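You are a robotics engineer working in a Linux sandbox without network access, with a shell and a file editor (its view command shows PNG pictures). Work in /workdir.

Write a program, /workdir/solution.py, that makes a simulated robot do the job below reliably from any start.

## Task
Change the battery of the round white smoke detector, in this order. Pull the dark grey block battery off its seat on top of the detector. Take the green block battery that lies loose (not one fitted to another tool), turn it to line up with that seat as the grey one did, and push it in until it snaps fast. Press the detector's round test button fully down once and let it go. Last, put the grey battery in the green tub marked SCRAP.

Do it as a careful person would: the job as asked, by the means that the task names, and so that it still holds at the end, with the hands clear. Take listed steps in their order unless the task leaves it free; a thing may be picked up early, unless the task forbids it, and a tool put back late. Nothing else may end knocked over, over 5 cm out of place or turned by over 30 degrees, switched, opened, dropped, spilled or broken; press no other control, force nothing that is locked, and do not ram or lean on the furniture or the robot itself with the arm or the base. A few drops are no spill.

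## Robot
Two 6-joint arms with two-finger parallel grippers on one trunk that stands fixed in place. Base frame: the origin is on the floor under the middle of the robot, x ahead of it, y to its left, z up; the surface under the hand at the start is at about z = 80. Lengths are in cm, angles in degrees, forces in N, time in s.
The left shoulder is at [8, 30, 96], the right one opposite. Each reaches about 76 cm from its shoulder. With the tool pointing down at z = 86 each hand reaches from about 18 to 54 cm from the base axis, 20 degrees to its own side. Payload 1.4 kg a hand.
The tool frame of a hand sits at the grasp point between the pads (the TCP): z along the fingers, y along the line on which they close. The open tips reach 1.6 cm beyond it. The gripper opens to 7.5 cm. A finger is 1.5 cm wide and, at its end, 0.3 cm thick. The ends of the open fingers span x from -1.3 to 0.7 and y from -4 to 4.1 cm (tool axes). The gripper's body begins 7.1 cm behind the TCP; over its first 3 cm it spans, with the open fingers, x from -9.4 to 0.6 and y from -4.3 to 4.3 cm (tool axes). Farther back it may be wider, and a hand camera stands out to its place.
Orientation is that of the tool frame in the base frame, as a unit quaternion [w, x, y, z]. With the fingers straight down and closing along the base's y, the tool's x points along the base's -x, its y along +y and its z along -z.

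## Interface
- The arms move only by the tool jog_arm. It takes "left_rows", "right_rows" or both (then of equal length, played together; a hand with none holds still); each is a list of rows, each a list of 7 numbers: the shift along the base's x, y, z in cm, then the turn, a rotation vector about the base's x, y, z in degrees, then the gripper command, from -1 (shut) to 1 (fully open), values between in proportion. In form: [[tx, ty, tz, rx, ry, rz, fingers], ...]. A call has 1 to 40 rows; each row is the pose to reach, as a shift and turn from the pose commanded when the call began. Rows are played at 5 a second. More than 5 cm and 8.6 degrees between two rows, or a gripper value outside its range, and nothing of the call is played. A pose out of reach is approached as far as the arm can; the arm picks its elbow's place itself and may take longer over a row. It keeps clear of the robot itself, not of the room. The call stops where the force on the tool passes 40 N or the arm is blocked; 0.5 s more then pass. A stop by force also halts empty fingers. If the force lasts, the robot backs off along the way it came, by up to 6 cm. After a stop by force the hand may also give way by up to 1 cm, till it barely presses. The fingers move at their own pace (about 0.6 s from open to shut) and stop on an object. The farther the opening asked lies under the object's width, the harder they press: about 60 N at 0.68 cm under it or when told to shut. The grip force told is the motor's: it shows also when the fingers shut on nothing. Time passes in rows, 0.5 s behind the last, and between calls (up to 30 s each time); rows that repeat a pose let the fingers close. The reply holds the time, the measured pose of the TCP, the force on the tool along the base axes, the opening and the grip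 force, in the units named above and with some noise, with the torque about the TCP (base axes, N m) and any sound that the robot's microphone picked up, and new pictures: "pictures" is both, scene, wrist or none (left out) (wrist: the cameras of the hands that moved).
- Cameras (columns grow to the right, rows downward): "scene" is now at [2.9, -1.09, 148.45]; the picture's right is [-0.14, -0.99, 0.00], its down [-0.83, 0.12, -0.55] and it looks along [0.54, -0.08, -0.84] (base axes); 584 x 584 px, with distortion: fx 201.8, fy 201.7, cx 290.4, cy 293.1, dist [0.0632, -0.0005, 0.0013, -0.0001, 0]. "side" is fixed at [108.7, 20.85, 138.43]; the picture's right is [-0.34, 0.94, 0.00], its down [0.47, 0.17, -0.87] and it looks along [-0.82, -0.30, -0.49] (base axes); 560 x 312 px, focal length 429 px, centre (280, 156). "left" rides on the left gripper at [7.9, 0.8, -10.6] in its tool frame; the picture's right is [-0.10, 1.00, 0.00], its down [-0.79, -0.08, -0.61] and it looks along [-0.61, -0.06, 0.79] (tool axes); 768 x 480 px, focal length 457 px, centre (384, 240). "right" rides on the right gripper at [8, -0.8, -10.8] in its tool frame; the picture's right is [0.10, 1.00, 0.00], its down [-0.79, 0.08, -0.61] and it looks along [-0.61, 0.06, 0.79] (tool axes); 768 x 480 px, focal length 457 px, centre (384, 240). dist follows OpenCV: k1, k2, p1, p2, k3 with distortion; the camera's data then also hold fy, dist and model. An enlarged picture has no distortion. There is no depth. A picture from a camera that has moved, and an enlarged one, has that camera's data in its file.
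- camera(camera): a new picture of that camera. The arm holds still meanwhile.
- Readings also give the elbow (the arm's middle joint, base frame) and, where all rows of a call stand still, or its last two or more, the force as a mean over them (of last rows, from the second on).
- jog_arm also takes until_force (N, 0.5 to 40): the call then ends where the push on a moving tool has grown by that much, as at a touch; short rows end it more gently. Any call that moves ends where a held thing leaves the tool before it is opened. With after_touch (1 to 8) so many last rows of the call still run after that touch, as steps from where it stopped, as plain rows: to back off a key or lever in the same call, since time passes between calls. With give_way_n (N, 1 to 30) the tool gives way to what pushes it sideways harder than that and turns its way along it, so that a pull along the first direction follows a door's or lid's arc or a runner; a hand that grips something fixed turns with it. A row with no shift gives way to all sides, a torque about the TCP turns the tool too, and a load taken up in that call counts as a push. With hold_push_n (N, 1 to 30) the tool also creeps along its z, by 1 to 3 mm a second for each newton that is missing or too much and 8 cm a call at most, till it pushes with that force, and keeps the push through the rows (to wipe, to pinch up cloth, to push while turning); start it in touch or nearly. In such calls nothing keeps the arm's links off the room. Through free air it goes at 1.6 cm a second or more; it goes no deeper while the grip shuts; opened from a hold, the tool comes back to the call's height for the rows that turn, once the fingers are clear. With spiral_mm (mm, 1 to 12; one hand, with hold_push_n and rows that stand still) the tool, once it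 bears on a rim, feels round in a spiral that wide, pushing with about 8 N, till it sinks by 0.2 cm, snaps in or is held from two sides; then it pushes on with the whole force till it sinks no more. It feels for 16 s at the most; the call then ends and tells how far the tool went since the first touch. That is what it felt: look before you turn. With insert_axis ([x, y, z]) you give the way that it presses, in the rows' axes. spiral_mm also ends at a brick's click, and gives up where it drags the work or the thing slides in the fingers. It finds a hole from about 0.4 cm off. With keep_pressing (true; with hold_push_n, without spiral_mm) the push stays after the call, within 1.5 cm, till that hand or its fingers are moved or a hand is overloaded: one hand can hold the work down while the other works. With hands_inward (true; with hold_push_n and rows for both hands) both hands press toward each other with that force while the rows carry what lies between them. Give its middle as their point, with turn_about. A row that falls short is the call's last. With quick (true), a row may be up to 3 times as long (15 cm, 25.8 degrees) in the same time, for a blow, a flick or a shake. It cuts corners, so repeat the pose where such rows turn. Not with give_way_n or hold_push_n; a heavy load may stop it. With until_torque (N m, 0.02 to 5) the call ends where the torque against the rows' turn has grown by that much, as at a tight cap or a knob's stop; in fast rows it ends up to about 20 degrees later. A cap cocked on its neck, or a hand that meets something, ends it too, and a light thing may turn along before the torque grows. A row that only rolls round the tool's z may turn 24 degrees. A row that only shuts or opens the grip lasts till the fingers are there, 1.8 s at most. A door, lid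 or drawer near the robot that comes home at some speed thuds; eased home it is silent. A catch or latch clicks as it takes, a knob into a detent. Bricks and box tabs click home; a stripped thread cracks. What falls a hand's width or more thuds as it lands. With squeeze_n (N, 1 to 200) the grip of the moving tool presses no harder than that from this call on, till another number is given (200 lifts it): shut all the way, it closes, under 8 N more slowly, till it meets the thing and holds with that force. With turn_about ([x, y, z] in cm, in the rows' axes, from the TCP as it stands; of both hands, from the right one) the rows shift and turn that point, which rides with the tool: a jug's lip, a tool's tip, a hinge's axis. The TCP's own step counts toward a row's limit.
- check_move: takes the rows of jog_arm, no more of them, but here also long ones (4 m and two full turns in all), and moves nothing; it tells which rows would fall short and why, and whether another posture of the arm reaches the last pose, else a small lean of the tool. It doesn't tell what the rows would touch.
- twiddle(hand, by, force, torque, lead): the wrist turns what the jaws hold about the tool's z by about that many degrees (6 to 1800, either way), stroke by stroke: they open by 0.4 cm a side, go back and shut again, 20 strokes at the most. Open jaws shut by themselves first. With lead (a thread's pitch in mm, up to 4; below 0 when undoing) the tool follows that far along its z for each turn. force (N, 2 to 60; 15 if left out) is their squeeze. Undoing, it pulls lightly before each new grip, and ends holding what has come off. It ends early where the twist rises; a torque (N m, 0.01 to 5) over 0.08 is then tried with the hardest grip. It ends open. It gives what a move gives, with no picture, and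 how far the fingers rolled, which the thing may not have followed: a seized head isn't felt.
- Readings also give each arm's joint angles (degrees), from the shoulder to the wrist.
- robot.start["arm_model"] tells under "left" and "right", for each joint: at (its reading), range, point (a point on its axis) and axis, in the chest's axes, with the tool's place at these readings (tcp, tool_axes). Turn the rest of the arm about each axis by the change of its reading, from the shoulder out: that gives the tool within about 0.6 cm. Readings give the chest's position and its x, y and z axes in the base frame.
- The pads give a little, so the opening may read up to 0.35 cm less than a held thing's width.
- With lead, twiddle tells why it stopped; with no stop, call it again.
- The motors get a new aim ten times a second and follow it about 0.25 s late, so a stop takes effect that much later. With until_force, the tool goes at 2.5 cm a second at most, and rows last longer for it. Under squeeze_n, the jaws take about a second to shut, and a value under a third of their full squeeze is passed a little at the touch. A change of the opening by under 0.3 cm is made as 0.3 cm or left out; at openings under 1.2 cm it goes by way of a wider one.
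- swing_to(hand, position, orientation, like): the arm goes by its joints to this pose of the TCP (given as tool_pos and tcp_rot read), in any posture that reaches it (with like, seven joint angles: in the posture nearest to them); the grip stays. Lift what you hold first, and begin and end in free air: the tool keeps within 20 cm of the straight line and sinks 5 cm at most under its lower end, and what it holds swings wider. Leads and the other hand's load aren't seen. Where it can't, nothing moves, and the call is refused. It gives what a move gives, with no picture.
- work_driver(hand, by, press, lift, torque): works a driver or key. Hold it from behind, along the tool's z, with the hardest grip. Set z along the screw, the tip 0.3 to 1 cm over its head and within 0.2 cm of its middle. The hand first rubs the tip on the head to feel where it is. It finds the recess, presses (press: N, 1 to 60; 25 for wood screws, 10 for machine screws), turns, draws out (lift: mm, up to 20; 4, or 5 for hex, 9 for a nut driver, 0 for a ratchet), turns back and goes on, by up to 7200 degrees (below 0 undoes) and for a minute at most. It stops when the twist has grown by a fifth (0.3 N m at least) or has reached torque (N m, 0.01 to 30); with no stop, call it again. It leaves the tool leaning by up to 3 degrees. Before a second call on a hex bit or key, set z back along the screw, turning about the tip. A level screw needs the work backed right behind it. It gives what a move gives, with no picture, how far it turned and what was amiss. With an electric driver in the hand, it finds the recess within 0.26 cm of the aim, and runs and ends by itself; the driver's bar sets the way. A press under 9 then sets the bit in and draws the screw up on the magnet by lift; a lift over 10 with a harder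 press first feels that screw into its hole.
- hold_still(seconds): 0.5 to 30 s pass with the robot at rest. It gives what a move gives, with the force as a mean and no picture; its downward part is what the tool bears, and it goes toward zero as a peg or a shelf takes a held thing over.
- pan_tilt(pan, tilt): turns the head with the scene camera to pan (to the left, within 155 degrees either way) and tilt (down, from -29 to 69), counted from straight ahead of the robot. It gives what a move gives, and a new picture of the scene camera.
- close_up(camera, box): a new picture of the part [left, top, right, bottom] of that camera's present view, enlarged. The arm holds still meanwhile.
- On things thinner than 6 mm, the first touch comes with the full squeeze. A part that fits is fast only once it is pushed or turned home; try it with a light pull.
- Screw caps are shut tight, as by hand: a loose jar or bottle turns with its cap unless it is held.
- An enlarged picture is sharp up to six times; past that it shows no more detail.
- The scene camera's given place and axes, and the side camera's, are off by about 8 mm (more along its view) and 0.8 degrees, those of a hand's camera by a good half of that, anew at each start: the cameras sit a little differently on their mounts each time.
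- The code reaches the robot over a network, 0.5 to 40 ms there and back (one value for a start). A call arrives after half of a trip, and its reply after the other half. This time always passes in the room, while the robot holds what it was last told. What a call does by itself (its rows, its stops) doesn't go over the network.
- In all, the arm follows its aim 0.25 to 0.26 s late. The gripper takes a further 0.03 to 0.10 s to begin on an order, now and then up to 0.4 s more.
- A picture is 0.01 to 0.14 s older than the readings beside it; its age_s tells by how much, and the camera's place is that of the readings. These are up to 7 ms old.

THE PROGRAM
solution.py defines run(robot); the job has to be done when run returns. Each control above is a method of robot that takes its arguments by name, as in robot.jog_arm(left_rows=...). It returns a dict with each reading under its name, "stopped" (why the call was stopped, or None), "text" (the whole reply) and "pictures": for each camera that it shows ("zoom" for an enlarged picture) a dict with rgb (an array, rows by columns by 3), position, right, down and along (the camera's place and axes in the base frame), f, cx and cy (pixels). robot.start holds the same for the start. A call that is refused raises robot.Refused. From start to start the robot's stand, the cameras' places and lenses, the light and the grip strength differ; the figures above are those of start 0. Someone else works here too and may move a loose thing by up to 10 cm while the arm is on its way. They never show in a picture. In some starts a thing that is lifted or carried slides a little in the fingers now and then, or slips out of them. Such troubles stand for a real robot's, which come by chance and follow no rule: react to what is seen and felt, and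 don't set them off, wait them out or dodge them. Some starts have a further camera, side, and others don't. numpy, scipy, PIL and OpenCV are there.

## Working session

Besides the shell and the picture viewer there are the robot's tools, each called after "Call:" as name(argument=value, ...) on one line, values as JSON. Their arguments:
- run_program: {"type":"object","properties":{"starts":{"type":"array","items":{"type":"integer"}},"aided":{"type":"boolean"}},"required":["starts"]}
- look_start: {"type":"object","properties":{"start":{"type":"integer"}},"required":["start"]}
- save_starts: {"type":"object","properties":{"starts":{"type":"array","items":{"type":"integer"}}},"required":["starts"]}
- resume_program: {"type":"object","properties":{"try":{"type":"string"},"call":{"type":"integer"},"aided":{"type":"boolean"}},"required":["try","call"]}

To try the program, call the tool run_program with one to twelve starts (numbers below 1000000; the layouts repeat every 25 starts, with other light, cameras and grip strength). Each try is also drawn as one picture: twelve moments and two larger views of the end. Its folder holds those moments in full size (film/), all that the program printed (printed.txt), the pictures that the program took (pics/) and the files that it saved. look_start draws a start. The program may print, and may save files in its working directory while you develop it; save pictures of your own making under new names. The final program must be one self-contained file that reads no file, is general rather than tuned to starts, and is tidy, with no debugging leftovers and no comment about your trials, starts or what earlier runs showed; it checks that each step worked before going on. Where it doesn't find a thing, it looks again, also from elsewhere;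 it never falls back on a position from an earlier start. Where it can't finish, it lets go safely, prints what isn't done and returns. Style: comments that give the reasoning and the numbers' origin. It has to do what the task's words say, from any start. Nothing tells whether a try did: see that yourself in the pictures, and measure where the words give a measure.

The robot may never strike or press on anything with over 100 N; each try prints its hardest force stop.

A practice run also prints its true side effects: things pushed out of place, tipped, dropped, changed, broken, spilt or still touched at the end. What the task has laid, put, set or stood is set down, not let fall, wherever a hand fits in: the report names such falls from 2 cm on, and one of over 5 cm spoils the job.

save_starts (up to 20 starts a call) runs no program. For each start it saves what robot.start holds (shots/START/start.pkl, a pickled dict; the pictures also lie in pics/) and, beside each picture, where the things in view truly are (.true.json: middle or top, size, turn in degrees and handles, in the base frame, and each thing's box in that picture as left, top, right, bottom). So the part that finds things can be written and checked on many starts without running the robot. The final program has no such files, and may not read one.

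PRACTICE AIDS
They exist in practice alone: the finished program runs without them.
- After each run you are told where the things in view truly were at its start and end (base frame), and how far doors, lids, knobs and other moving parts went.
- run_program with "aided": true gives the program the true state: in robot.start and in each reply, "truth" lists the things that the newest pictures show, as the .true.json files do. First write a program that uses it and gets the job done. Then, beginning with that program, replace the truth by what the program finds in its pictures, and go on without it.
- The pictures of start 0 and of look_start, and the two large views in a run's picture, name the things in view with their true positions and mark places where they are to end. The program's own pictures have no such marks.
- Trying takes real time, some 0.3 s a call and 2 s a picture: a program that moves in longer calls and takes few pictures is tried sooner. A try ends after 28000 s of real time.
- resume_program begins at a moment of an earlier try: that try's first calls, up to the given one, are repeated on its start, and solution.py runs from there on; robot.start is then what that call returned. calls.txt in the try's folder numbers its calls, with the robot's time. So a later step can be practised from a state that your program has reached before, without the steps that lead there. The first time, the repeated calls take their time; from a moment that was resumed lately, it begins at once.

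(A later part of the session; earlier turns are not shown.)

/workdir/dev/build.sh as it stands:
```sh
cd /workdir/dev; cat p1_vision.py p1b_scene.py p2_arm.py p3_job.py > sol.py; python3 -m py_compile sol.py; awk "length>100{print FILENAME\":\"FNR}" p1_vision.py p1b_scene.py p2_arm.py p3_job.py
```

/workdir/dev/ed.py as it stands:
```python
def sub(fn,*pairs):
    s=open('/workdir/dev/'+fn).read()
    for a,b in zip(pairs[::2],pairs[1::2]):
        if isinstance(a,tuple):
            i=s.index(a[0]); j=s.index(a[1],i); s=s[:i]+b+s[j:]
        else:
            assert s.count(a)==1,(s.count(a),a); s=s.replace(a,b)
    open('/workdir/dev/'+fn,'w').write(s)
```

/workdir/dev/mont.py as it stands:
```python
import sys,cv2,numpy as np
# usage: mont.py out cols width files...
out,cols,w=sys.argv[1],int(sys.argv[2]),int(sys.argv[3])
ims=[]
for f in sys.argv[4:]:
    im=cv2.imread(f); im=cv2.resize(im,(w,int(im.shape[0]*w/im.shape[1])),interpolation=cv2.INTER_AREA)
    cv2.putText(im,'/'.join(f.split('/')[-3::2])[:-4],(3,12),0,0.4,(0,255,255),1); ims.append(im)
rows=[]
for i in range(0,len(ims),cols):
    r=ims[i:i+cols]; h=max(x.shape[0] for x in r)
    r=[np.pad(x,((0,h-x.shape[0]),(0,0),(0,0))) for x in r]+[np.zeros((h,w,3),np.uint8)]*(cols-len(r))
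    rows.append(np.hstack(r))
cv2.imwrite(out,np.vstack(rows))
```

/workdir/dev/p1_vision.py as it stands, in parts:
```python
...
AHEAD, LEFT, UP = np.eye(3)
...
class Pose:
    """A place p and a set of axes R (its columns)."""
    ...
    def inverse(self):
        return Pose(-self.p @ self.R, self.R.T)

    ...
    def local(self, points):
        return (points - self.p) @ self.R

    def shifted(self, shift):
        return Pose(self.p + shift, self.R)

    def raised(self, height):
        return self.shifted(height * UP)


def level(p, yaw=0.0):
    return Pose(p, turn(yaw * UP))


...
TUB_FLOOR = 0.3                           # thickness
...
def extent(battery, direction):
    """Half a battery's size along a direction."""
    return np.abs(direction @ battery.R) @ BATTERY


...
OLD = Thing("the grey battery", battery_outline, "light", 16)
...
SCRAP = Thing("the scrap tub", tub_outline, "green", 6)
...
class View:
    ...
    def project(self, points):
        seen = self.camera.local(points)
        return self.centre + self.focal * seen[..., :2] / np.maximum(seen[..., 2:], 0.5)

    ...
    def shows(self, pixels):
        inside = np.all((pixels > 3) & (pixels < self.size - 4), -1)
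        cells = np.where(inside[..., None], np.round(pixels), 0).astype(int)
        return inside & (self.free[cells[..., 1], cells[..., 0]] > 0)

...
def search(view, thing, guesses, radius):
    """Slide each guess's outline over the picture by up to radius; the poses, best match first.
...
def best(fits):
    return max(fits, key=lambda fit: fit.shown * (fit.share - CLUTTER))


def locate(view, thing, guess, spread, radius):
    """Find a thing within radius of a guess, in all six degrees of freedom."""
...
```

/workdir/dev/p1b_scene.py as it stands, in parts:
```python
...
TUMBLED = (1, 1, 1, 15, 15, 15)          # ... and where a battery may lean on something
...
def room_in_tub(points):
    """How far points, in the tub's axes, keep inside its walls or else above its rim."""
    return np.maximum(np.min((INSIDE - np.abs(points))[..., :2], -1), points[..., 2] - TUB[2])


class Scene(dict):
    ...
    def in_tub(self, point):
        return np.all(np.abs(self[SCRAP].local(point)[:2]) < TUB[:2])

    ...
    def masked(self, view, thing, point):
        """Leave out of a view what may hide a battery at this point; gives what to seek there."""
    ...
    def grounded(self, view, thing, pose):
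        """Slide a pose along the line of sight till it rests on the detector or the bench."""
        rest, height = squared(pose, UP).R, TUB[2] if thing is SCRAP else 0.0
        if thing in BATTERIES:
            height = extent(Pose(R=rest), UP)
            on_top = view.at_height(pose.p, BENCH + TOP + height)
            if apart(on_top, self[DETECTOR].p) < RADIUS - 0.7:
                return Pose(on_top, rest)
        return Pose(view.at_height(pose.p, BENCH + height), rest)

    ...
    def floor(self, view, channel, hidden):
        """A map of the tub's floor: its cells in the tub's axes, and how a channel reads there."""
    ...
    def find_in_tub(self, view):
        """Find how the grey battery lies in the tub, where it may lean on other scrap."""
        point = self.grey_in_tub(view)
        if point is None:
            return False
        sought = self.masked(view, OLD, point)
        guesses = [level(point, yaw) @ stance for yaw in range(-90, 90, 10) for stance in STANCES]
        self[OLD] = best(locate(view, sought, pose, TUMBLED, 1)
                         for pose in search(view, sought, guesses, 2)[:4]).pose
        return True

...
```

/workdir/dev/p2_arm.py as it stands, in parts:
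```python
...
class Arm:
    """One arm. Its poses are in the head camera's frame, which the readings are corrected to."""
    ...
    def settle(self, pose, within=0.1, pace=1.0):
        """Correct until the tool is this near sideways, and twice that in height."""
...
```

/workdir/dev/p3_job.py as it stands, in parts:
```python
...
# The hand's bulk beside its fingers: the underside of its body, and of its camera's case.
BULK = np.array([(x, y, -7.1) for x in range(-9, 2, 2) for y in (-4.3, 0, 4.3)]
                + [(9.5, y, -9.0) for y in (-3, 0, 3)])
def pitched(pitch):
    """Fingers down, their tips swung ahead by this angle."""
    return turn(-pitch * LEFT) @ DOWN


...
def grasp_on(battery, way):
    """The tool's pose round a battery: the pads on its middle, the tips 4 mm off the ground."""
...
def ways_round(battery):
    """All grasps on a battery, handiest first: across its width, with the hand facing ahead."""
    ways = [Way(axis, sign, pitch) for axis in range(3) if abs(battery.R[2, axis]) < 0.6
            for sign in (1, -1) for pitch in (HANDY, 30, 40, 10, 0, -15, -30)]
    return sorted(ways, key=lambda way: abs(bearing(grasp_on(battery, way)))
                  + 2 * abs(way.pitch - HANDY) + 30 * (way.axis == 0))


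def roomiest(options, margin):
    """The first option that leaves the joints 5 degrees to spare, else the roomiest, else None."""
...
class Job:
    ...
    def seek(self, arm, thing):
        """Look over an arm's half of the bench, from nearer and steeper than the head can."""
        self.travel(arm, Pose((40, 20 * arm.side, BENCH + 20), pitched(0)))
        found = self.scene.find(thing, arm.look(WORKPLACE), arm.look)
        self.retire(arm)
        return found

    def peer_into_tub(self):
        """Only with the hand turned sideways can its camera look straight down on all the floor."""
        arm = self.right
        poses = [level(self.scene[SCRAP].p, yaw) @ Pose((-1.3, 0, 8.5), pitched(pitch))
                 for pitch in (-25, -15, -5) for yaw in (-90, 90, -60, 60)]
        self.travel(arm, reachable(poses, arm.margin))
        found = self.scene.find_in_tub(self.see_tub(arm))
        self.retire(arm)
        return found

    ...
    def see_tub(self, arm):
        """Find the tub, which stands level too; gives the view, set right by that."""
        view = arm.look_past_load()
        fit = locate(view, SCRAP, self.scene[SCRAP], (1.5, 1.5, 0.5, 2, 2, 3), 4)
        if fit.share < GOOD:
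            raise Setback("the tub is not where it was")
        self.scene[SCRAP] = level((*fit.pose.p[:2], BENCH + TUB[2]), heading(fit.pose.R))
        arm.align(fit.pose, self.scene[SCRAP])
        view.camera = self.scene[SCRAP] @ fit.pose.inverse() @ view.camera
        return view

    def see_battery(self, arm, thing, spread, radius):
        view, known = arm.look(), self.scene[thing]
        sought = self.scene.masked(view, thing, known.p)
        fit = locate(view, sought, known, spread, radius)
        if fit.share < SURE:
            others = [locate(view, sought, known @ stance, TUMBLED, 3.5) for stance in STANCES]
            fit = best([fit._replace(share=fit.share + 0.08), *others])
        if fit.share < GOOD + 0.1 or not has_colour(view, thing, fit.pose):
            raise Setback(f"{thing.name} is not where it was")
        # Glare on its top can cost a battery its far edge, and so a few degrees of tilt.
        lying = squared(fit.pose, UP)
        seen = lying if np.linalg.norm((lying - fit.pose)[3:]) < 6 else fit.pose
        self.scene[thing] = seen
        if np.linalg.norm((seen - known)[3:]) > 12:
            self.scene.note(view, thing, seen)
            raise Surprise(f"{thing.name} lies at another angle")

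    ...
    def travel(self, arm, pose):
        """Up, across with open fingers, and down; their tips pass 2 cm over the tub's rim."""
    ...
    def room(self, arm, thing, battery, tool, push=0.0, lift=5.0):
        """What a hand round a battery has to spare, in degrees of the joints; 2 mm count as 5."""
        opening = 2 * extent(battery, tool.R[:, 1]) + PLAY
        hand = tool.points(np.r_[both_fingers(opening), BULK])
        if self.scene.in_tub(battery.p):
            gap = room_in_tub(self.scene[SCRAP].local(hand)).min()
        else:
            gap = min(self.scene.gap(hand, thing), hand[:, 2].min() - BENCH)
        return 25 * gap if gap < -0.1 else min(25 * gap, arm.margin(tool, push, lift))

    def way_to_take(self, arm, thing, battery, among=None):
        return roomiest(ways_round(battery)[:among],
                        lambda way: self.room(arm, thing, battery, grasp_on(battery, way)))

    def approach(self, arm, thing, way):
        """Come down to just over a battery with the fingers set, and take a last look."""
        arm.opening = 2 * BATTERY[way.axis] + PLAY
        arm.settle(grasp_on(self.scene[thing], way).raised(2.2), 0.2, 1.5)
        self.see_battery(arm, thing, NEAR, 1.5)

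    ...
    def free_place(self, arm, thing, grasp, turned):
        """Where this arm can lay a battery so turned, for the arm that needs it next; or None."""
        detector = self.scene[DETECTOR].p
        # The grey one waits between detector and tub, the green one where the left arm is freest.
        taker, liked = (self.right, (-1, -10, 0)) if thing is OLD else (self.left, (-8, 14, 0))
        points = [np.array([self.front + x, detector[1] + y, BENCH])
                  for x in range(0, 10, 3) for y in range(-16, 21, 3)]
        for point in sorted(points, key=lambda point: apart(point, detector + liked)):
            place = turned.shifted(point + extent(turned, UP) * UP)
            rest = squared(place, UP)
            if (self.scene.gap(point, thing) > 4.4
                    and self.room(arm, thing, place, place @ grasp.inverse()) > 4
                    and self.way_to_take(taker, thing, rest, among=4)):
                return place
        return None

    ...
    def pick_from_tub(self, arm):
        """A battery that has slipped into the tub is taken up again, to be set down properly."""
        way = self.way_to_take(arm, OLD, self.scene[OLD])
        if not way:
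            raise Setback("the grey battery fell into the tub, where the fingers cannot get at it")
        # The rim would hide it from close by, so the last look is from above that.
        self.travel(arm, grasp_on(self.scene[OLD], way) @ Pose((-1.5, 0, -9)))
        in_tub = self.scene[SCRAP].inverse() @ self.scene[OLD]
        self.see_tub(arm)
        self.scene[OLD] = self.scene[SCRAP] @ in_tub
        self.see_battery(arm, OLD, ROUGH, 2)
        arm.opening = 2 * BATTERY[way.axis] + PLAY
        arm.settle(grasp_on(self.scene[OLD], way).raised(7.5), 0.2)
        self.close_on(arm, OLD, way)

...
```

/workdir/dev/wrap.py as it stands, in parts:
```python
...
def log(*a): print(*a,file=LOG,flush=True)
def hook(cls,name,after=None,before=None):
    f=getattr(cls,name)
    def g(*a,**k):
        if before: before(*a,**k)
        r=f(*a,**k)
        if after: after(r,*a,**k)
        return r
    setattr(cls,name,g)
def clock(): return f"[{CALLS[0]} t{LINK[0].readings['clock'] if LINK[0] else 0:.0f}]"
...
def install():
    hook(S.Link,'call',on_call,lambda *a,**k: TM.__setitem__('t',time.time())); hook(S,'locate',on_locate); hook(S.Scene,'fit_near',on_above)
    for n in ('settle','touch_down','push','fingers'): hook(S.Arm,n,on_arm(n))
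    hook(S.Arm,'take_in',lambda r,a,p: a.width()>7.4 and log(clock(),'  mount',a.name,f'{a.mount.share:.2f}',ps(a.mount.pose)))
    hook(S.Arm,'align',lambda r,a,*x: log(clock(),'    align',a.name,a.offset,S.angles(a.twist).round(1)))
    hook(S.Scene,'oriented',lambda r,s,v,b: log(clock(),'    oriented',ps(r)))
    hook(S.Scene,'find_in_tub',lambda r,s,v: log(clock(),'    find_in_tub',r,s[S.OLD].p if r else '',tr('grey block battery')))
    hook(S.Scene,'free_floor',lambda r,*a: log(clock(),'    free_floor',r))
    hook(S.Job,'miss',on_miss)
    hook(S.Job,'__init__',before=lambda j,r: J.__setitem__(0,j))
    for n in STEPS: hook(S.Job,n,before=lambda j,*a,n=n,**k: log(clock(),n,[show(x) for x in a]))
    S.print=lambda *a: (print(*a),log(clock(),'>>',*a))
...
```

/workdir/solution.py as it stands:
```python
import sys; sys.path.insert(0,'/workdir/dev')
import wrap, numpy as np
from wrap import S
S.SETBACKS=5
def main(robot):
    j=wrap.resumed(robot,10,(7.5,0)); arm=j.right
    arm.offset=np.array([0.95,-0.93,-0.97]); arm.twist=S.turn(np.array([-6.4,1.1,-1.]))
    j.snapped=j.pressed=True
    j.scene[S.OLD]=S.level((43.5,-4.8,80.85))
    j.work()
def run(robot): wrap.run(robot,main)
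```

```bash
cd /workdir/dev && python3 - <<'E'
from ed import sub
sub('p3_job.py',
'''        """Only with the hand turned sideways can its camera look straight down on all the floor."""
        arm = self.right
        poses = [level(self.scene[SCRAP].p, yaw) @ Pose((-1.3, 0, 8.5), pitched(pitch))
                 for pitch in (-25, -15, -5) for yaw in (-90, 90, -60, 60)]
''','''        """With the hand turned sideways, its camera sees all the floor and three of the rims."""
        arm = self.right
        poses = [level(self.scene[SCRAP].p, yaw) @ Pose((-6.5, 0, 9.5), pitched(pitch))
                 for yaw in (-90, 90, -60, 60) for pitch in (-10, -20)]
''',
'''(1.5, 1.5, 0.5, 2, 2, 3), 4)''','''(1.5, 1.5, 1, 3, 3, 3), 4)''',
'''        sought = self.scene.masked(view, thing, known.p)
        fit = locate(view, sought, known, spread, radius)
''','''        sought, in_tub = self.scene.masked(view, thing, known.p), self.scene.in_tub(known.p)
        if in_tub and not view.shows(view.project(known.p)):   # from low down the wall may hide it
            return
        fit = locate(view, sought, known, spread, radius)
''',
'''        seen = lying if np.linalg.norm((lying - fit.pose)[3:]) < 6 else fit.pose
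''','''        seen = lying if np.linalg.norm((lying - fit.pose)[3:]) < 6 else fit.pose
        if in_tub:
            seen = self.scene.grounded(view, thing, fit.pose)
''',
'''            gap = room_in_tub(self.scene[SCRAP].local(hand)).min()
''','''            gap = room_in_tub(self.scene[SCRAP].local(hand)).min() / 3     # it is seen from afar
''',
'''        # The rim would hide it from close by, so the last look is from above that.
        self.travel(''','''        self.travel(''',
'''        arm.settle(grasp_on(self.scene[OLD], way).raised(7.5), 0.2)
''','''        arm.settle(grasp_on(self.scene[OLD], way).raised(7.5), 0.2)    # the tips just over the rim
        self.approach(arm, OLD, way)
''')
sub('p1b_scene.py',
'''        """Slide a pose along the line of sight till it rests on the detector or the bench."""''',
'''        """Slide a pose along the line of sight till it rests on detector, tub floor or bench."""''',
'''            height = extent(Pose(R=rest), UP)
''','''            height = extent(Pose(R=rest), UP) + TUB_FLOOR * self.in_tub(pose.p)
''',
'''        self[OLD] = best(locate(view, sought, pose, TUMBLED, 1)
                         for pose in search(view, sought, guesses, 2)[:4]).pose
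        return True''','''        starts = search(view, sought, guesses, 2)[:4]
        fit = best(locate(view, sought, pose, TUMBLED, 1) for pose in starts)
        self[OLD] = self.grounded(view, OLD, fit.pose)         # the pads will set it straight
        return True''')
E
sh build.sh
```

```text
(no output)
```

Call:
resume_program(try="023_start10", call=144, aided=true)

```text
start 10: the program ran to its end; ended at 294 s after 95 calls; force stops 0; side effects: old cell was dropped, not set down; grey block battery was let fall 8 cm into its place; picture: runs/032_start10/film.png
truly, at the start (base frame, cm): smoke detector middle [45.0, 5.0, 81.5], turned 0.0 degrees; smoke detector test button middle [45.0, 2.8, 83.4], slid to -0.0 (shut 0.0, open 0.4); grey block battery middle [45.0, 7.0, 83.9], turned 0.0 degrees; green offcut tub middle [47.0, -23.0, 83.5], turned -90.0 degrees; green block battery middle [45.0, 18.0, 80.8], turned 0.0 degrees; pipe offcut middle [44.2, -26.0, 81.1], turned -81.0 degrees; pipe offcut middle [47.2, -25.9, 81.1], turned -63.0 degrees; pipe offcut middle [44.2, -19.0, 81.1], turned -90.0 degrees; pipe offcut middle [47.2, -18.9, 81.1], turned -72.0 degrees; pipe offcut middle [50.2, -18.9, 81.1], turned -54.0 degrees; fixing batten middle [63.0, 32.0, 82.2], turned -90.0 degrees; stud offcut middle [63.0, 7.0, 83.1], turned -90.0 degrees; skirting sample middle [62.5, -21.0, 85.9], turned -90.0 degrees; oak moulding middle [62.0, -44.0, 84.0], turned -90.0 degrees; claw hammer middle [75.8, 26.3, 81.6], turned -90.0 degrees; drill driver chuck middle [78.7, 41.0, 100.7], turned to -0.0 degrees (shut 0.0, open 360.0)
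truly, at the end (base frame, cm): smoke detector middle [45.0, 5.1, 81.5], turned 1.0 degrees; smoke detector test button middle [45.0, 2.9, 83.4], slid to -0.0 (shut 0.0, open 0.4); grey block battery middle [45.8, -15.3, 81.2], turned 3.0 degrees; green offcut tub middle [47.0, -23.0, 83.5], turned -90.0 degrees; pipe offcut middle [44.2, -26.0, 81.2], turned -81.0 degrees; pipe offcut middle [47.2, -25.9, 81.2], turned -63.0 degrees; pipe offcut middle [45.2, -20.3, 81.1], turned -91.0 degrees; pipe offcut middle [47.2, -19.4, 81.1], turned -72.0 degrees; left screw head middle [63.0, 42.0, 86.6], turned to -0.0 degrees (shut 0.0, open 360.0); left screw middle [63.0, 42.0, 85.3], slid to -0.0 (shut 0.0, open 2.2); pipe offcut middle [50.9, -18.0, 81.2], turned -74.0 degrees; middle screw head middle [63.0, 32.0, 86.6], turned to -0.0 degrees (shut 0.0, open 360.0); middle screw middle [63.0, 32.0, 85.3], slid to -0.0 (shut 0.0, open 2.2); fixing batten middle [63.0, 32.0, 82.2], turned -90.0 degrees; oak moulding middle [62.0, -44.0, 84.0], turned -90.0 degrees; green block battery middle [45.0, 7.1, 83.9], turned 0.0 degrees
truly, parts that move: smoke detector test button slides from 0 (shut) to 4 (open) mm: -0 at the start, -0 to -0 on the way, -0 at the end; drill driver chuck turns from 0 (shut) to 360 (open) degrees: -0 at the start, -0 to -0 on the way, -0 at the end; proud nail slides from 0 (shut) to 16 (open) mm: 0 at the start, 0 to 0 on the way, 0 at the end; fluted dowel slides from 0 (shut) to 25 (open) mm: 0 at the start, 0 to 0 on the way, 0 at the end; left screw head turns from 0 (shut) to 360 (open) degrees: -0 at the start, -0 to -0 on the way, -0 at the end; left screw slides from 0 (shut) to 22 (open) mm: -0 at the start, -0 to -0 on the way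, -0 at the end; middle screw head turns from 0 (shut) to 360 (open) degrees: -0 at the start, -0 to -0 on the way, -0 at the end; middle screw slides from 0 (shut) to 22 (open) mm: -0 at the start, -0 to -0 on the way, -0 at the end
done: pull off the grey battery
done: snap in the green battery
done: press the test button
setback: the grey battery lies at another angle
setback: the right hand does not get to its place
setback: the right hand does not get to its place
setback: the tub is not where it was
setback: the tub is not where it was
NOT DONE: put the grey battery in the tub
```

```bash
cd /workdir && cat > dev/lg.sh <<'E'
#!/bin/sh
# lg.sh run [from] [n] : condensed log
grep -v -e mount -e let_go -e 'above' -e '] fit_new' -e '] press_button' -e oriented -e 'locate grey battery 0.[0-7].*\[6[67]' /workdir/runs/$1/log.txt | sed 's/ battery//; s/  */ /g' | cut -c1-${4:-190} | tail -n +${2:-1} | head -${3:-50}
E
sh dev/lg.sh 032_start10 1 62 | grep -v done:
```

```text
[1 t173] survey []
[11 t177] peer_into_tub []
[13 t187] locate scrap tub 1.00/0.33 [ 48.31 -24.02 83.47] [-0.9 -0.2 -1.4] d [ 0.8 -1.2 -0. -0.9 -0.2 -1.7] | true [47.0, -23.0, 83.5] y-90.0 t0 o011
[13 t187] align right [ 0.99 -1.08 -0.82] [-5.5 1.3 -1. ]
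[13 t187] locate grey 0.60/1.00 [ 46.97 -17.14 80.75] [89. 1.5 -0.9] d [-0.1 -0. -0.3 -1. 1.2 0.5] | true [45.4, -15.4, 81.2] y3.0 t180 o012
[13 t187] locate grey 1.00/0.53 [ 46.99 -16.65 81.24] [ 1.6 -1.2 1.3] d [-0. 0.1 0.2 0.8 -1.5 1.4] | true [45.4, -15.4, 81.2] y3.0 t180 o013
[13 t187] locate grey 1.00/0.53 [ 47. -16.65 81.24] [ 1.5 -1.6 1.5] d [ 0.1 0.1 0.2 0.8 -2. -8.4] | true [45.4, -15.4, 81.2] y3.0 t180 o014
[13 t187] locate grey 0.92/0.70 [ 46.9 -17.12 80.97] [85.6 4.3 -4.8] d [ -0.1 -0.2 -0.1 -5.3 5.2 -10.2] | true [45.4, -15.4, 81.2] y3.0 t180 o015
[13 t187] find_in_tub True [ 46.9 -16.96 81.6 ] [45.4, -15.4, 81.2] y3.0 t180
[15 t191] scrap_old []
[15 t191] pick_from_tub ['right']
[17 t197] locate scrap tub 1.00/0.26 [ 48.31 -25.09 83.64] [-2.7 0. -1.1] d [-0. -1.1 0.1 -2.7 0.1 0.2] | true [47.0, -23.0, 83.5] y-90.0 t0 o017
[17 t197] align right [ 0.98 -1.41 -0.78] [-2.8 1.3 -0.9]
[18 t197] locate grey 0.00/0.00 [ 48.58 -14.48 81.06] [94.5 -2. 5.2] d [ 1.7 3.6 -0.5 4.6 -4.6 2.2] | true [45.4, -15.4, 81.2] y3.0 t180 o018
[18 t197] locate grey 0.89/1.00 [ 46.98 -16.96 81.17] [61.1 2.9 -0.1] d [ 0.1 1.1 -0.4 -28.9 2.1 2.1] | true [45.4, -15.4, 81.2] y3.0 t180 o019
[18 t197] locate grey 1.00/1.00 [ 47.03 -16.8 81.05] [-165.2 -2.5 -6.8] d [ 0.2 1.2 -0.6 14.6 -4.7 1.9] | true [45.4, -15.4, 81.2] y3.0 t180 o020
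[18 t197] locate grey 0.63/0.56 [ 48.17 -16. 81.92] [64.1 75.4 62.4] d [ 1.3 2. 0.3 -8.6 2.3 1. ] | true [45.4, -15.4, 81.2] y3.0 t180 o021
[18 t197] >> setback: the grey lies at another angle
[18 t197] scrap_old []
[18 t197] pick_from_tub ['right']
[21 t200] locate scrap tub 1.00/0.25 [ 48.17 -25.09 83.38] [-0.9 0. -1.9] d [-0.1 0. -0.1 -0.9 0. -0.7] | true [47.0, -23.0, 83.5] y-90.0 t0 o022
[21 t200] align right [ 0.98 -1.51 -0.63] [-1.9 1.3 -0.9]
[22 t200] locate grey 0.66/1.00 [ 46.95 -17.42 81.11] [-179.7 -1.2 0.9] d [-0. -0.6 -0. 0.3 0.6 -0.2] | true [45.4, -15.4, 81.2] y3.0 t180 o023
[22 t200] locate grey 1.00/1.00 [ 46.96 -17.42 81.08] [176. -0.4 -0.3] d [-0. -0.6 -0.1 -4. 0.2 -1.3] | true [45.4, -15.4, 81.2] y3.0 t180 o024
[22 t200] locate grey 0.90/1.00 [ 46.86 -17.29 80.9 ] [-110.7 2.4 7.6] d [ -0.1 -0.5 -0.2 -20.9 5.8 2.2] | true [45.4, -15.4, 81.2] y3.0 t180 o025
[22 t200] locate grey 0.69/1.00 [ 45.98 -17.3 80.89] [-141.8 6.8 -97.6] d [-1. -0.5 -0.3 8.5 21. 1.3] | true [45.4, -15.4, 81.2] y3.0 t180 o026
[23 t203] settle r [0.2] [ 46.94 -17.99 89.54] err [-0.02 -0.07 -0.32 0.44 0.41 -0.06] F [4.5, -0.9, 0.1] w 5.96
[24 t205] settle r [0.2, 1.5] [ 46.84 -17.84 84.55] err [-0.12 0.08 -0.01 -0.24 -0.48 0.22] F [0.0, -1.2, 1.4] w 5.96
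[25 t205] locate grey 0.91/1.00 [ 46.45 -16.98 81.1 ] [179.9 1.4 0.5] d [-0.5 0.5 -0.1 -0.1 -0.3 1.1] | true [45.4, -15.4, 81.2] y3.0 t180 o027
[25 t205] close_on ['right', 'the grey', (0, 1, -30)]
[31 t211] >> setback: the right hand does not get to its place
[32 t212] survey []
[43 t218] peer_into_tub []
[45 t226] locate scrap tub 1.00/0.34 [ 48.25 -23.88 83.48] [ 1.4 -0.5 -1.4] d [ 0.7 -1. -0. 1.4 -0.5 -1.7] | true [47.0, -23.0, 83.5] y-90.0 t0 o038
[45 t226] align right [ 1.06 -1.27 -0.79] [-3.3 1.8 -1. ]
[45 t226] locate grey 1.00/0.45 [ 47.37 -16.18 81.3 ] [ 0.9 -1.6 0.8] d [ 0. 0.2 0.3 -0.2 -2. 0.9] | true [45.8, -15.3, 81.2] y3.0 t180 o039
[45 t226] locate grey 1.00/0.44 [ 47.38 -16.61 80.87] [90.7 -0.2 1.2] d [ 0.1 0. -0.2 0.2 -1.5 0.7] | true [45.8, -15.3, 81.2] y3.0 t180 o040
[45 t226] locate grey 1.00/0.44 [ 47.41 -16.61 80.88] [91. -1.1 2.9] d [ 0.2 0. -0.2 0.7 -3. -8.7] | true [45.8, -15.3, 81.2] y3.0 t180 o041
[45 t226] locate grey 1.00/0.45 [ 47.38 -16.17 81.31] [ 1.7 -2.5 1.2] d [ 0.2 0. 0.4 0.2 -2.9 -8.7] | true [45.8, -15.3, 81.2] y3.0 t180 o042
[45 t226] find_in_tub True [ 47.38 -16.22 81.15] [45.8, -15.3, 81.2] y3.0 t180
[47 t231] scrap_old []
[47 t231] pick_from_tub ['right']
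[49 t235] locate scrap tub 1.00/0.29 [ 48.32 -24.24 83.51] [-0.6 -0. -1.1] d [ 0.1 -0.4 0. -0.6 -0. 0.3] | true [47.0, -23.0, 83.5] y-90.0 t0 o044
[49 t235] align right [ 1.07 -1.34 -0.76] [-2.8 1.8 -0.9]
[50 t235] locate grey 0.84/1.00 [ 47.51 -16.61 80.56] [ 0. -0.1 1.3] d [ 0.1 -0. -0.6 0. -0.1 0.1] | true [45.8, -15.3, 81.2] y3.0 t180 o045
[50 t235] locate grey 1.00/1.00 [ 47.44 -16.73 81.17] [-11. -2.6 1. ] d [ 0. -0.1 0. -11. -2.7 -0.2] | true [45.8, -15.3, 81.2] y3.0 t180 o046
[50 t235] locate grey 0.89/1.00 [ 47.38 -16.65 81.17] [57.8 4.4 -1.1] d [ -0. -0.1 0. -32.2 3.5 1.1] | true [45.8, -15.3, 81.2] y3.0 t180 o047
[50 t235] locate grey 0.66/1.00 [ 48.05 -16.6 80.97] [ -0.8 110.8 2.2] d [ 0.6 -0. -0.2 0.6 20.8 0.6] | true [45.8, -15.3, 81.2] y3.0 t180 o048
[52 t238] settle r [0.2] [ 47.35 -17. 89.8 ] err [-0.1 -0.01 -0.07 -0.1 0.2 -0.1 ] F [-0.4, -0.8, 0.7] w 5.96
[53 t240] settle r [0.2, 1.5] [ 47.34 -17. 84.49] err [-0.11 -0.01 -0.08 -0.1 0.2 -0.1 ] F [0.0, -0.6, 1.4] w 5.96
[54 t240] locate grey 0.89/0.43 [ 47.04 -16.54 80.94] [ 0. -0.2 0.2] d [-0.4 0.2 -0.2 0. -0.2 -0.8] | true [45.8, -15.3, 81.2] y3.0 t180 o049
[54 t240] close_on ['right', 'the grey', (0, 1, -15)]
[60 t246] >> setback: the right hand does not get to its place
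[61 t247] survey []
[72 t252] peer_into_tub []
[74 t261] locate scrap tub 1.00/0.34 [ 48.26 -23.86 83.43] [ 0.8 -0.4 -1.3] d [ 0.7 -1. -0.1 0.8 -0.4 -1.7] | true [47.0, -23.0, 83.5] y-90.0 t0 o060
[74 t261] align right [ 1.15 -1.21 -0.78] [-3.5 2.3 -0.9]
[74 t261] locate grey 1.00/0.46 [ 47.33 -16.19 81.26] [1.2 0. 0.5] d [-0. 0.1 0.3 0.2 -0.4 0.6] | true [45.8, -15.3, 81.2] y3.0 t180 o061
[74 t261] locate grey 1.00/0.48 [ 47.25 -16.62 80.97] [88.8 3.3 -4.4] d [-0. 0. -0.1 -1.3 4.3 -0.6] | true [45.8, -15.3, 81.2] y3.0 t180 o062
```

```bash
cd /workdir && d=runs/032_start10; grep -n "tub is not" -B3 $d/log.txt | cut -c1-200 | head -5; python3 dev/mont.py view/a.jpg 3 520 $d/o011.jpg $d/o013.jpg $d/o017.jpg $d/o024.jpg $d/o027.jpg $d/o049.jpg $d/film/$(ls $d/film | sed -n 5p)  $d/film/$(ls $d/film | sed -n 8p) $d/o066.jpg; ls $d/film; sed -n 168,180p $d/calls.txt | cut -c1-200
```

```text
123-[76 t265] pick_from_tub ['right']
124-[78 t269]   mount right 0.98 [ 0.25 -0.29  0.16] [0.6 0.7 0.8]
125-[78 t269]   locate scrap tub 0.00/0.00 [ 48.26 -23.86  83.5 ] [ 0.   0.  -1.3] d [0. 0. 0. 0. 0. 0.] | true [47.0, -23.0, 83.5] y-90.0 t0 o066
126:[78 t269] >> setback: the tub is not where it was
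--
00_171s.png
01_174s.png
02_187s.png
03_197s.png
04_208s.png
05_221s.png
06_235s.png
07_247s.png
08_261s.png
09_274s.png
10_290s.png
11_294s.png
168 204.8 s jog_arm
169 204.8 s camera
170 206.4 s jog_arm
171 207.3 s jog_arm
172 208.3 s jog_arm
173 209.2 s jog_arm
174 210.2 s jog_arm
175 211.1 s jog_arm
176 212.3 s jog_arm
177 213.8 s jog_arm
178 217.6 s jog_arm
179 217.6 s close_up
180 217.7 s close_up
```

View /workdir/view/a.jpg

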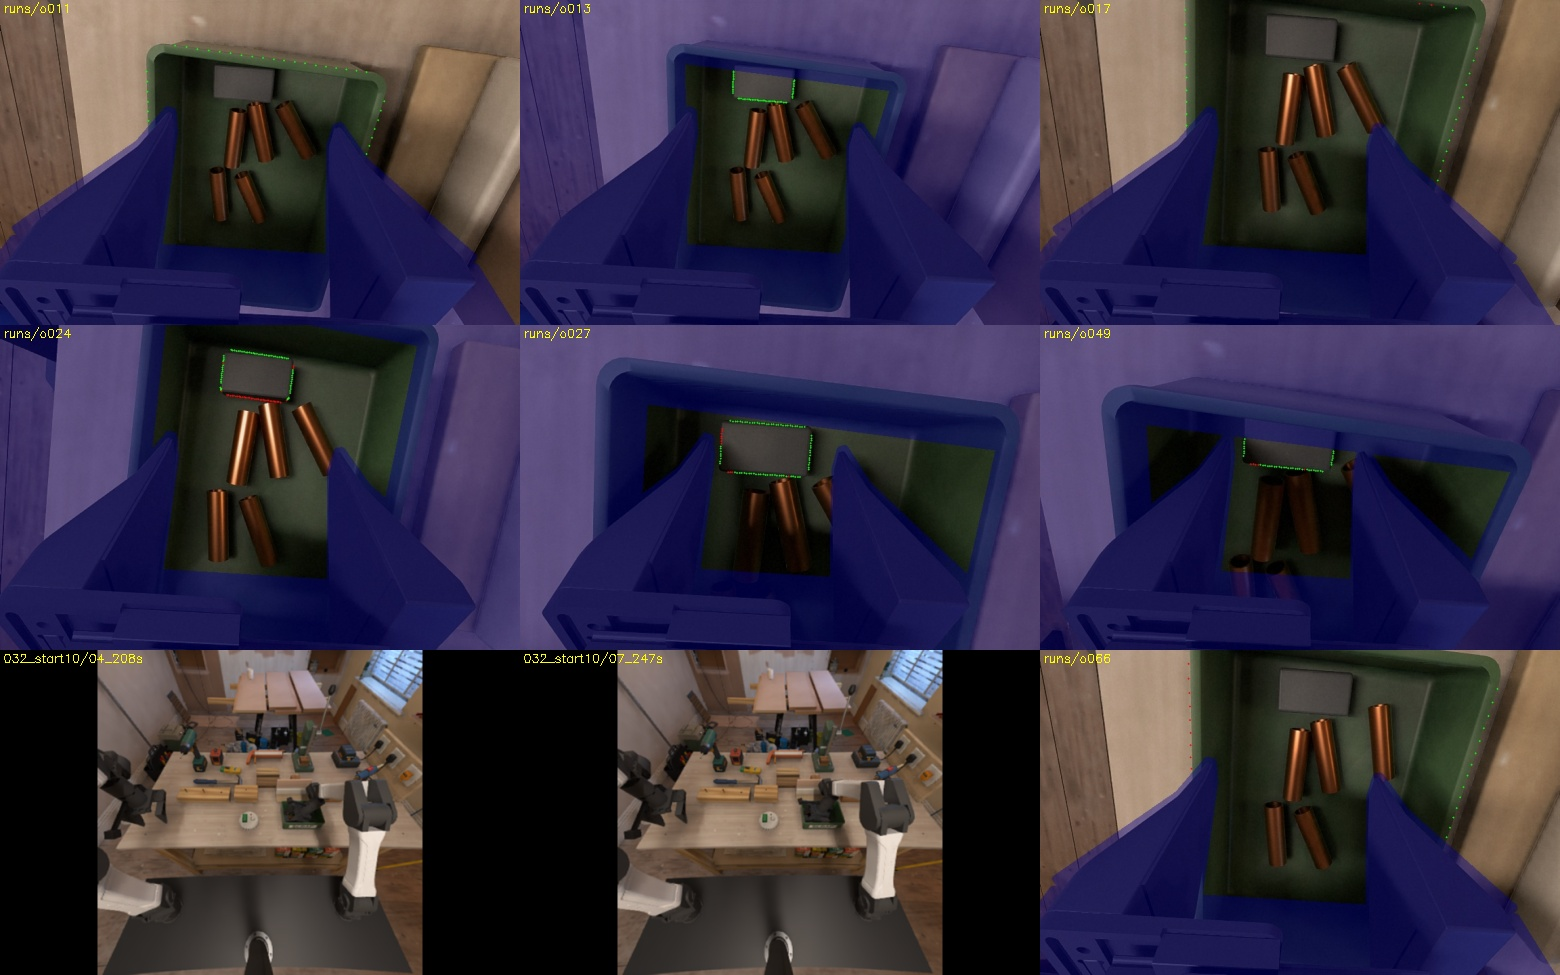

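```bash
cd /workdir/dev && python3 - <<'E'
from ed import sub
sub('p3_job.py',
'''        in_tub = self.scene[SCRAP].inverse() @ self.scene[OLD]
        self.see_tub(arm)
        self.scene[OLD] = self.scene[SCRAP] @ in_tub
''','',
'''        if in_tub:
            seen = self.scene.grounded(view, thing, fit.pose)
''','''        if in_tub:                             # too little of the rim shows here to steer by that
            seen = self.scene.grounded(view, thing, fit.pose)
            self.scene[SCRAP] = self.scene[SCRAP].shifted((seen.p - known.p) * [1, 1, 0])
''',
'''for y in (-4.3, 0, 4.3)]''','''for y in range(-6, 7, 3)]''')
sub('wrap.py',
'''    hook(S.Arm,'take_in',''','''    f0=S.Arm.settle
    def st(arm,pose,*a,**k):
        try: return f0(arm,pose,*a,**k)
        except S.Setback:
            log(clock(),'   FAILED settle',arm.name[0],arm.pose().p,'err',arm.pose()-pose,'F',arm.link.readings[arm.name+'_contact_force']); raise
    S.Arm.settle=st
    hook(S.Arm,'take_in',''')
E
sh build.sh
```

```text
(no output)
```

Call:
resume_program(try="023_start10", call=144, aided=true)

```text
start 10: the program ran to its end; ended at 232 s after 44 calls; force stops 0; side effects: none; picture: runs/033_start10/film.png
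truly, at the start (base frame, cm): smoke detector middle [45.0, 5.0, 81.5], turned 0.0 degrees; smoke detector test button middle [45.0, 2.8, 83.4], slid to -0.0 (shut 0.0, open 0.4); grey block battery middle [45.0, 7.0, 83.9], turned 0.0 degrees; green offcut tub middle [47.0, -23.0, 83.5], turned -90.0 degrees; green block battery middle [45.0, 18.0, 80.8], turned 0.0 degrees; pipe offcut middle [44.2, -26.0, 81.1], turned -81.0 degrees; pipe offcut middle [47.2, -25.9, 81.1], turned -63.0 degrees; pipe offcut middle [44.2, -19.0, 81.1], turned -90.0 degrees; pipe offcut middle [47.2, -18.9, 81.1], turned -72.0 degrees; pipe offcut middle [50.2, -18.9, 81.1], turned -54.0 degrees; fixing batten middle [63.0, 32.0, 82.2], turned -90.0 degrees; stud offcut middle [63.0, 7.0, 83.1], turned -90.0 degrees; skirting sample middle [62.5, -21.0, 85.9], turned -90.0 degrees; oak moulding middle [62.0, -44.0, 84.0], turned -90.0 degrees; claw hammer middle [75.8, 26.3, 81.6], turned -90.0 degrees; drill driver chuck middle [78.7, 41.0, 100.7], turned to -0.0 degrees (shut 0.0, open 360.0)
truly, at the end (base frame, cm): smoke detector middle [45.0, 5.1, 81.5], turned 1.0 degrees; smoke detector test button middle [45.0, 2.9, 83.4], slid to -0.0 (shut 0.0, open 0.4); grey block battery middle [51.1, -23.0, 81.2], turned 89.0 degrees; green offcut tub middle [47.0, -23.0, 83.5], turned -90.0 degrees; pipe offcut middle [44.2, -26.0, 81.2], turned -81.0 degrees; pipe offcut middle [47.2, -25.9, 81.2], turned -63.0 degrees; pipe offcut middle [45.2, -20.3, 81.1], turned -90.0 degrees; pipe offcut middle [47.2, -19.5, 81.1], turned -73.0 degrees; left screw head middle [63.0, 42.0, 86.6], turned to -0.0 degrees (shut 0.0, open 360.0); pipe offcut middle [50.9, -18.2, 81.2], turned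 -41.0 degrees; left screw middle [63.0, 42.0, 85.3], slid to -0.0 (shut 0.0, open 2.2); middle screw head middle [63.0, 32.0, 86.6], turned to -0.0 degrees (shut 0.0, open 360.0); middle screw middle [63.0, 32.0, 85.3], slid to -0.0 (shut 0.0, open 2.2); oak moulding middle [62.0, -44.0, 84.0], turned -90.0 degrees; fixing batten middle [63.0, 32.0, 82.2], turned -90.0 degrees; green block battery middle [45.0, 7.1, 83.9], turned 0.0 degrees
truly, parts that move: smoke detector test button slides from 0 (shut) to 4 (open) mm: -0 at the start, -0 to -0 on the way, -0 at the end; drill driver chuck turns from 0 (shut) to 360 (open) degrees: -0 at the start, -0 to -0 on the way, -0 at the end; proud nail slides from 0 (shut) to 16 (open) mm: 0 at the start, 0 to 0 on the way, 0 at the end; fluted dowel slides from 0 (shut) to 25 (open) mm: 0 at the start, 0 to 0 on the way, 0 at the end; left screw head turns from 0 (shut) to 360 (open) degrees: -0 at the start, -0 to -0 on the way, -0 at the end; left screw slides from 0 (shut) to 22 (open) mm: -0 at the start, -0 to -0 on the way, -0 at the end; middle screw head turns from 0 (shut) to 360 (open) degrees: -0 at the start, -0 to -0 on the way, -0 at the end; middle screw slides from 0 (shut) to 22 (open) mm: -0 at the start, -0 to -0 on the way, -0 at the end
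done: pull off the grey battery
done: snap in the green battery
done: press the test button
done: put the grey battery in the tub
```

```bash
cd /workdir && sh dev/lg.sh 033_start10 1 70 170 | grep -v -e done: -e align -e 'locate grey 0'
```

```text
[1 t173] survey []
[11 t177] peer_into_tub []
[13 t187] locate scrap tub 1.00/0.33 [ 48.28 -24.04 83.49] [-0.8 -0.3 -1.4] d [ 0.7 -1.2 -0. -0.8 -0.3 -1.7] | true [47.0, -23.0, 83.5] y-90.0 t0 o011
[13 t187] locate grey 1.00/0.53 [ 46.97 -16.67 81.28] [ 0.4 -0.8 1. ] d [-0. 0.1 0.3 -0.4 -1.2 1.1] | true [45.4, -15.4, 81.2] y3.0 t180 o013
[13 t187] locate grey 1.00/0.53 [ 46.97 -16.67 81.27] [ 0.2 -1.2 1.2] d [ 0.1 0.1 0.3 -0.5 -1.8 -8.7] | true [45.4, -15.4, 81.2] y3.0 t180 o014
[13 t187] find_in_tub True [ 46.97 -16.7 81.15] [45.4, -15.4, 81.2] y3.0 t180
[15 t192] scrap_old []
[15 t192] pick_from_tub ['right']
[18 t199] settle r [0.2] [ 47. -17.22 89.9 ] err [ 0.02 0.03 0.03 0.24 -0.2 -0.17] F [0.7, -1.2, 1.2] w 5.96
[19 t201] settle r [0.2, 1.5] [ 46.81 -17.25 84.28] err [-0.17 0. -0.29 -0.1 0.45 -0.2 ] F [0.3, 0.0, 0.8] w 5.96
[20 t201] close_on ['right', 'the grey', (0, 1, -15)]
[26 t207] settle r [0.12] [ 46.98 -16.34 82.68] err [ 0.43 0.36 0.31 1.55 -1.12 0.1 ] F [2.7, -0.1, 3.2] w 5.99
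[27 t209] fingers r [0.0] [ 47. -16.28 82.76] err F [3.1, -0.2, 3.2] w 4.51
[27 t209] carry ['right', '[ 48.86 -23.8 81.77] [-30.4 -29.7 85. ]']
[30 t215] locate scrap tub 1.00/0.44 [ 48.43 -23.91 83.31] [-1.9 -2.8 0.1] d [ 0.6 -0.1 -0.2 -2. -2.8 1.5] | true [47.0, -23.0, 83.5] y-90.0 t0 o019
[30 t215] free_floor [ 3.7 -0.1 -0. ]
[32 t218] settle r [0.15] [ 51.07 -23.95 85.12] err [-0.03 0.05 0.01 -0.09 -0.18 0.11] F [0.3, 0.0, 1.4] w 4.51
[37 t223] touch_down r [] [ 51.03 -24.08 83.23] err [-0.07 -0.08 0.32 0.19 0.5 -0.22] F [0.4, 1.0, 5.0] w 4.51
[37 t223] release ['right']
[39 t225] fingers r [5.91] [ 51.05 -24.06 83.31] err F [2.7, 0.6, 1.2] w 5.88
[43 t229] locate scrap tub 1.00/0.52 [ 48.5 -23.94 83.15] [ 0.3 0.3 -0.3] d [ 0.1 -0. -0.4 0.3 0.3 -0.5] | true [47.0, -23.0, 83.5] y-90.0 t0 o020
[44 t232] END real 188 {'pan_tilt': 6, 'npan_tilt': 1, 'jog_arm': 134, 'njog_arm': 28, 'close_up': 29, 'nclose_up': 10, 'camera': 9, 'ncamera': 5}
```

```bash
cd /workdir/dev && python3 - <<'E'
from ed import sub
sub('p3_job.py',
'''    def way_to_take(self, arm, thing, battery, among=None):
        return roomiest(ways_round(battery)[:among],
                        lambda way: self.room(arm, thing, battery, grasp_on(battery, way)))
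''','''    def way_to_take(self, arm, thing, battery, among=None):
        return roomiest(among or ways_round(battery),
                        lambda way: self.room(arm, thing, battery, grasp_on(battery, way)))
''',
'''self.way_to_take(taker, thing, rest, among=4)''','''self.way_to_take(taker, thing, rest, ways_round(rest)[:4])''',
'''        way = self.way_to_take(arm, OLD, self.scene[OLD])
        if not way:
''','''        battery = self.scene[OLD]
        # Fingers that lean back tend to come down on the other scrap with their broad fronts.
        upright = [way for way in ways_round(battery) if way.pitch >= 0]
        way = self.way_to_take(arm, OLD, battery, upright) or self.way_to_take(arm, OLD, battery)
        if not way:
''',
'''        self.travel(arm, grasp_on(self.scene[OLD], way) @ Pose((-1.5, 0, -9)))''',
'''        self.travel(arm, grasp_on(battery, way) @ Pose((-1.5, 0, -9)))''')
E
sh build.sh; cd ..; cp solution.py dev/exp_resume10.py; printf "import sys; sys.path.insert(0,'/workdir/dev')\nfrom wrap import run, S\nS.SETBACKS=6\n" > dev/normal.py; cp dev/normal.py solution.py
```

```text
(no output)
```

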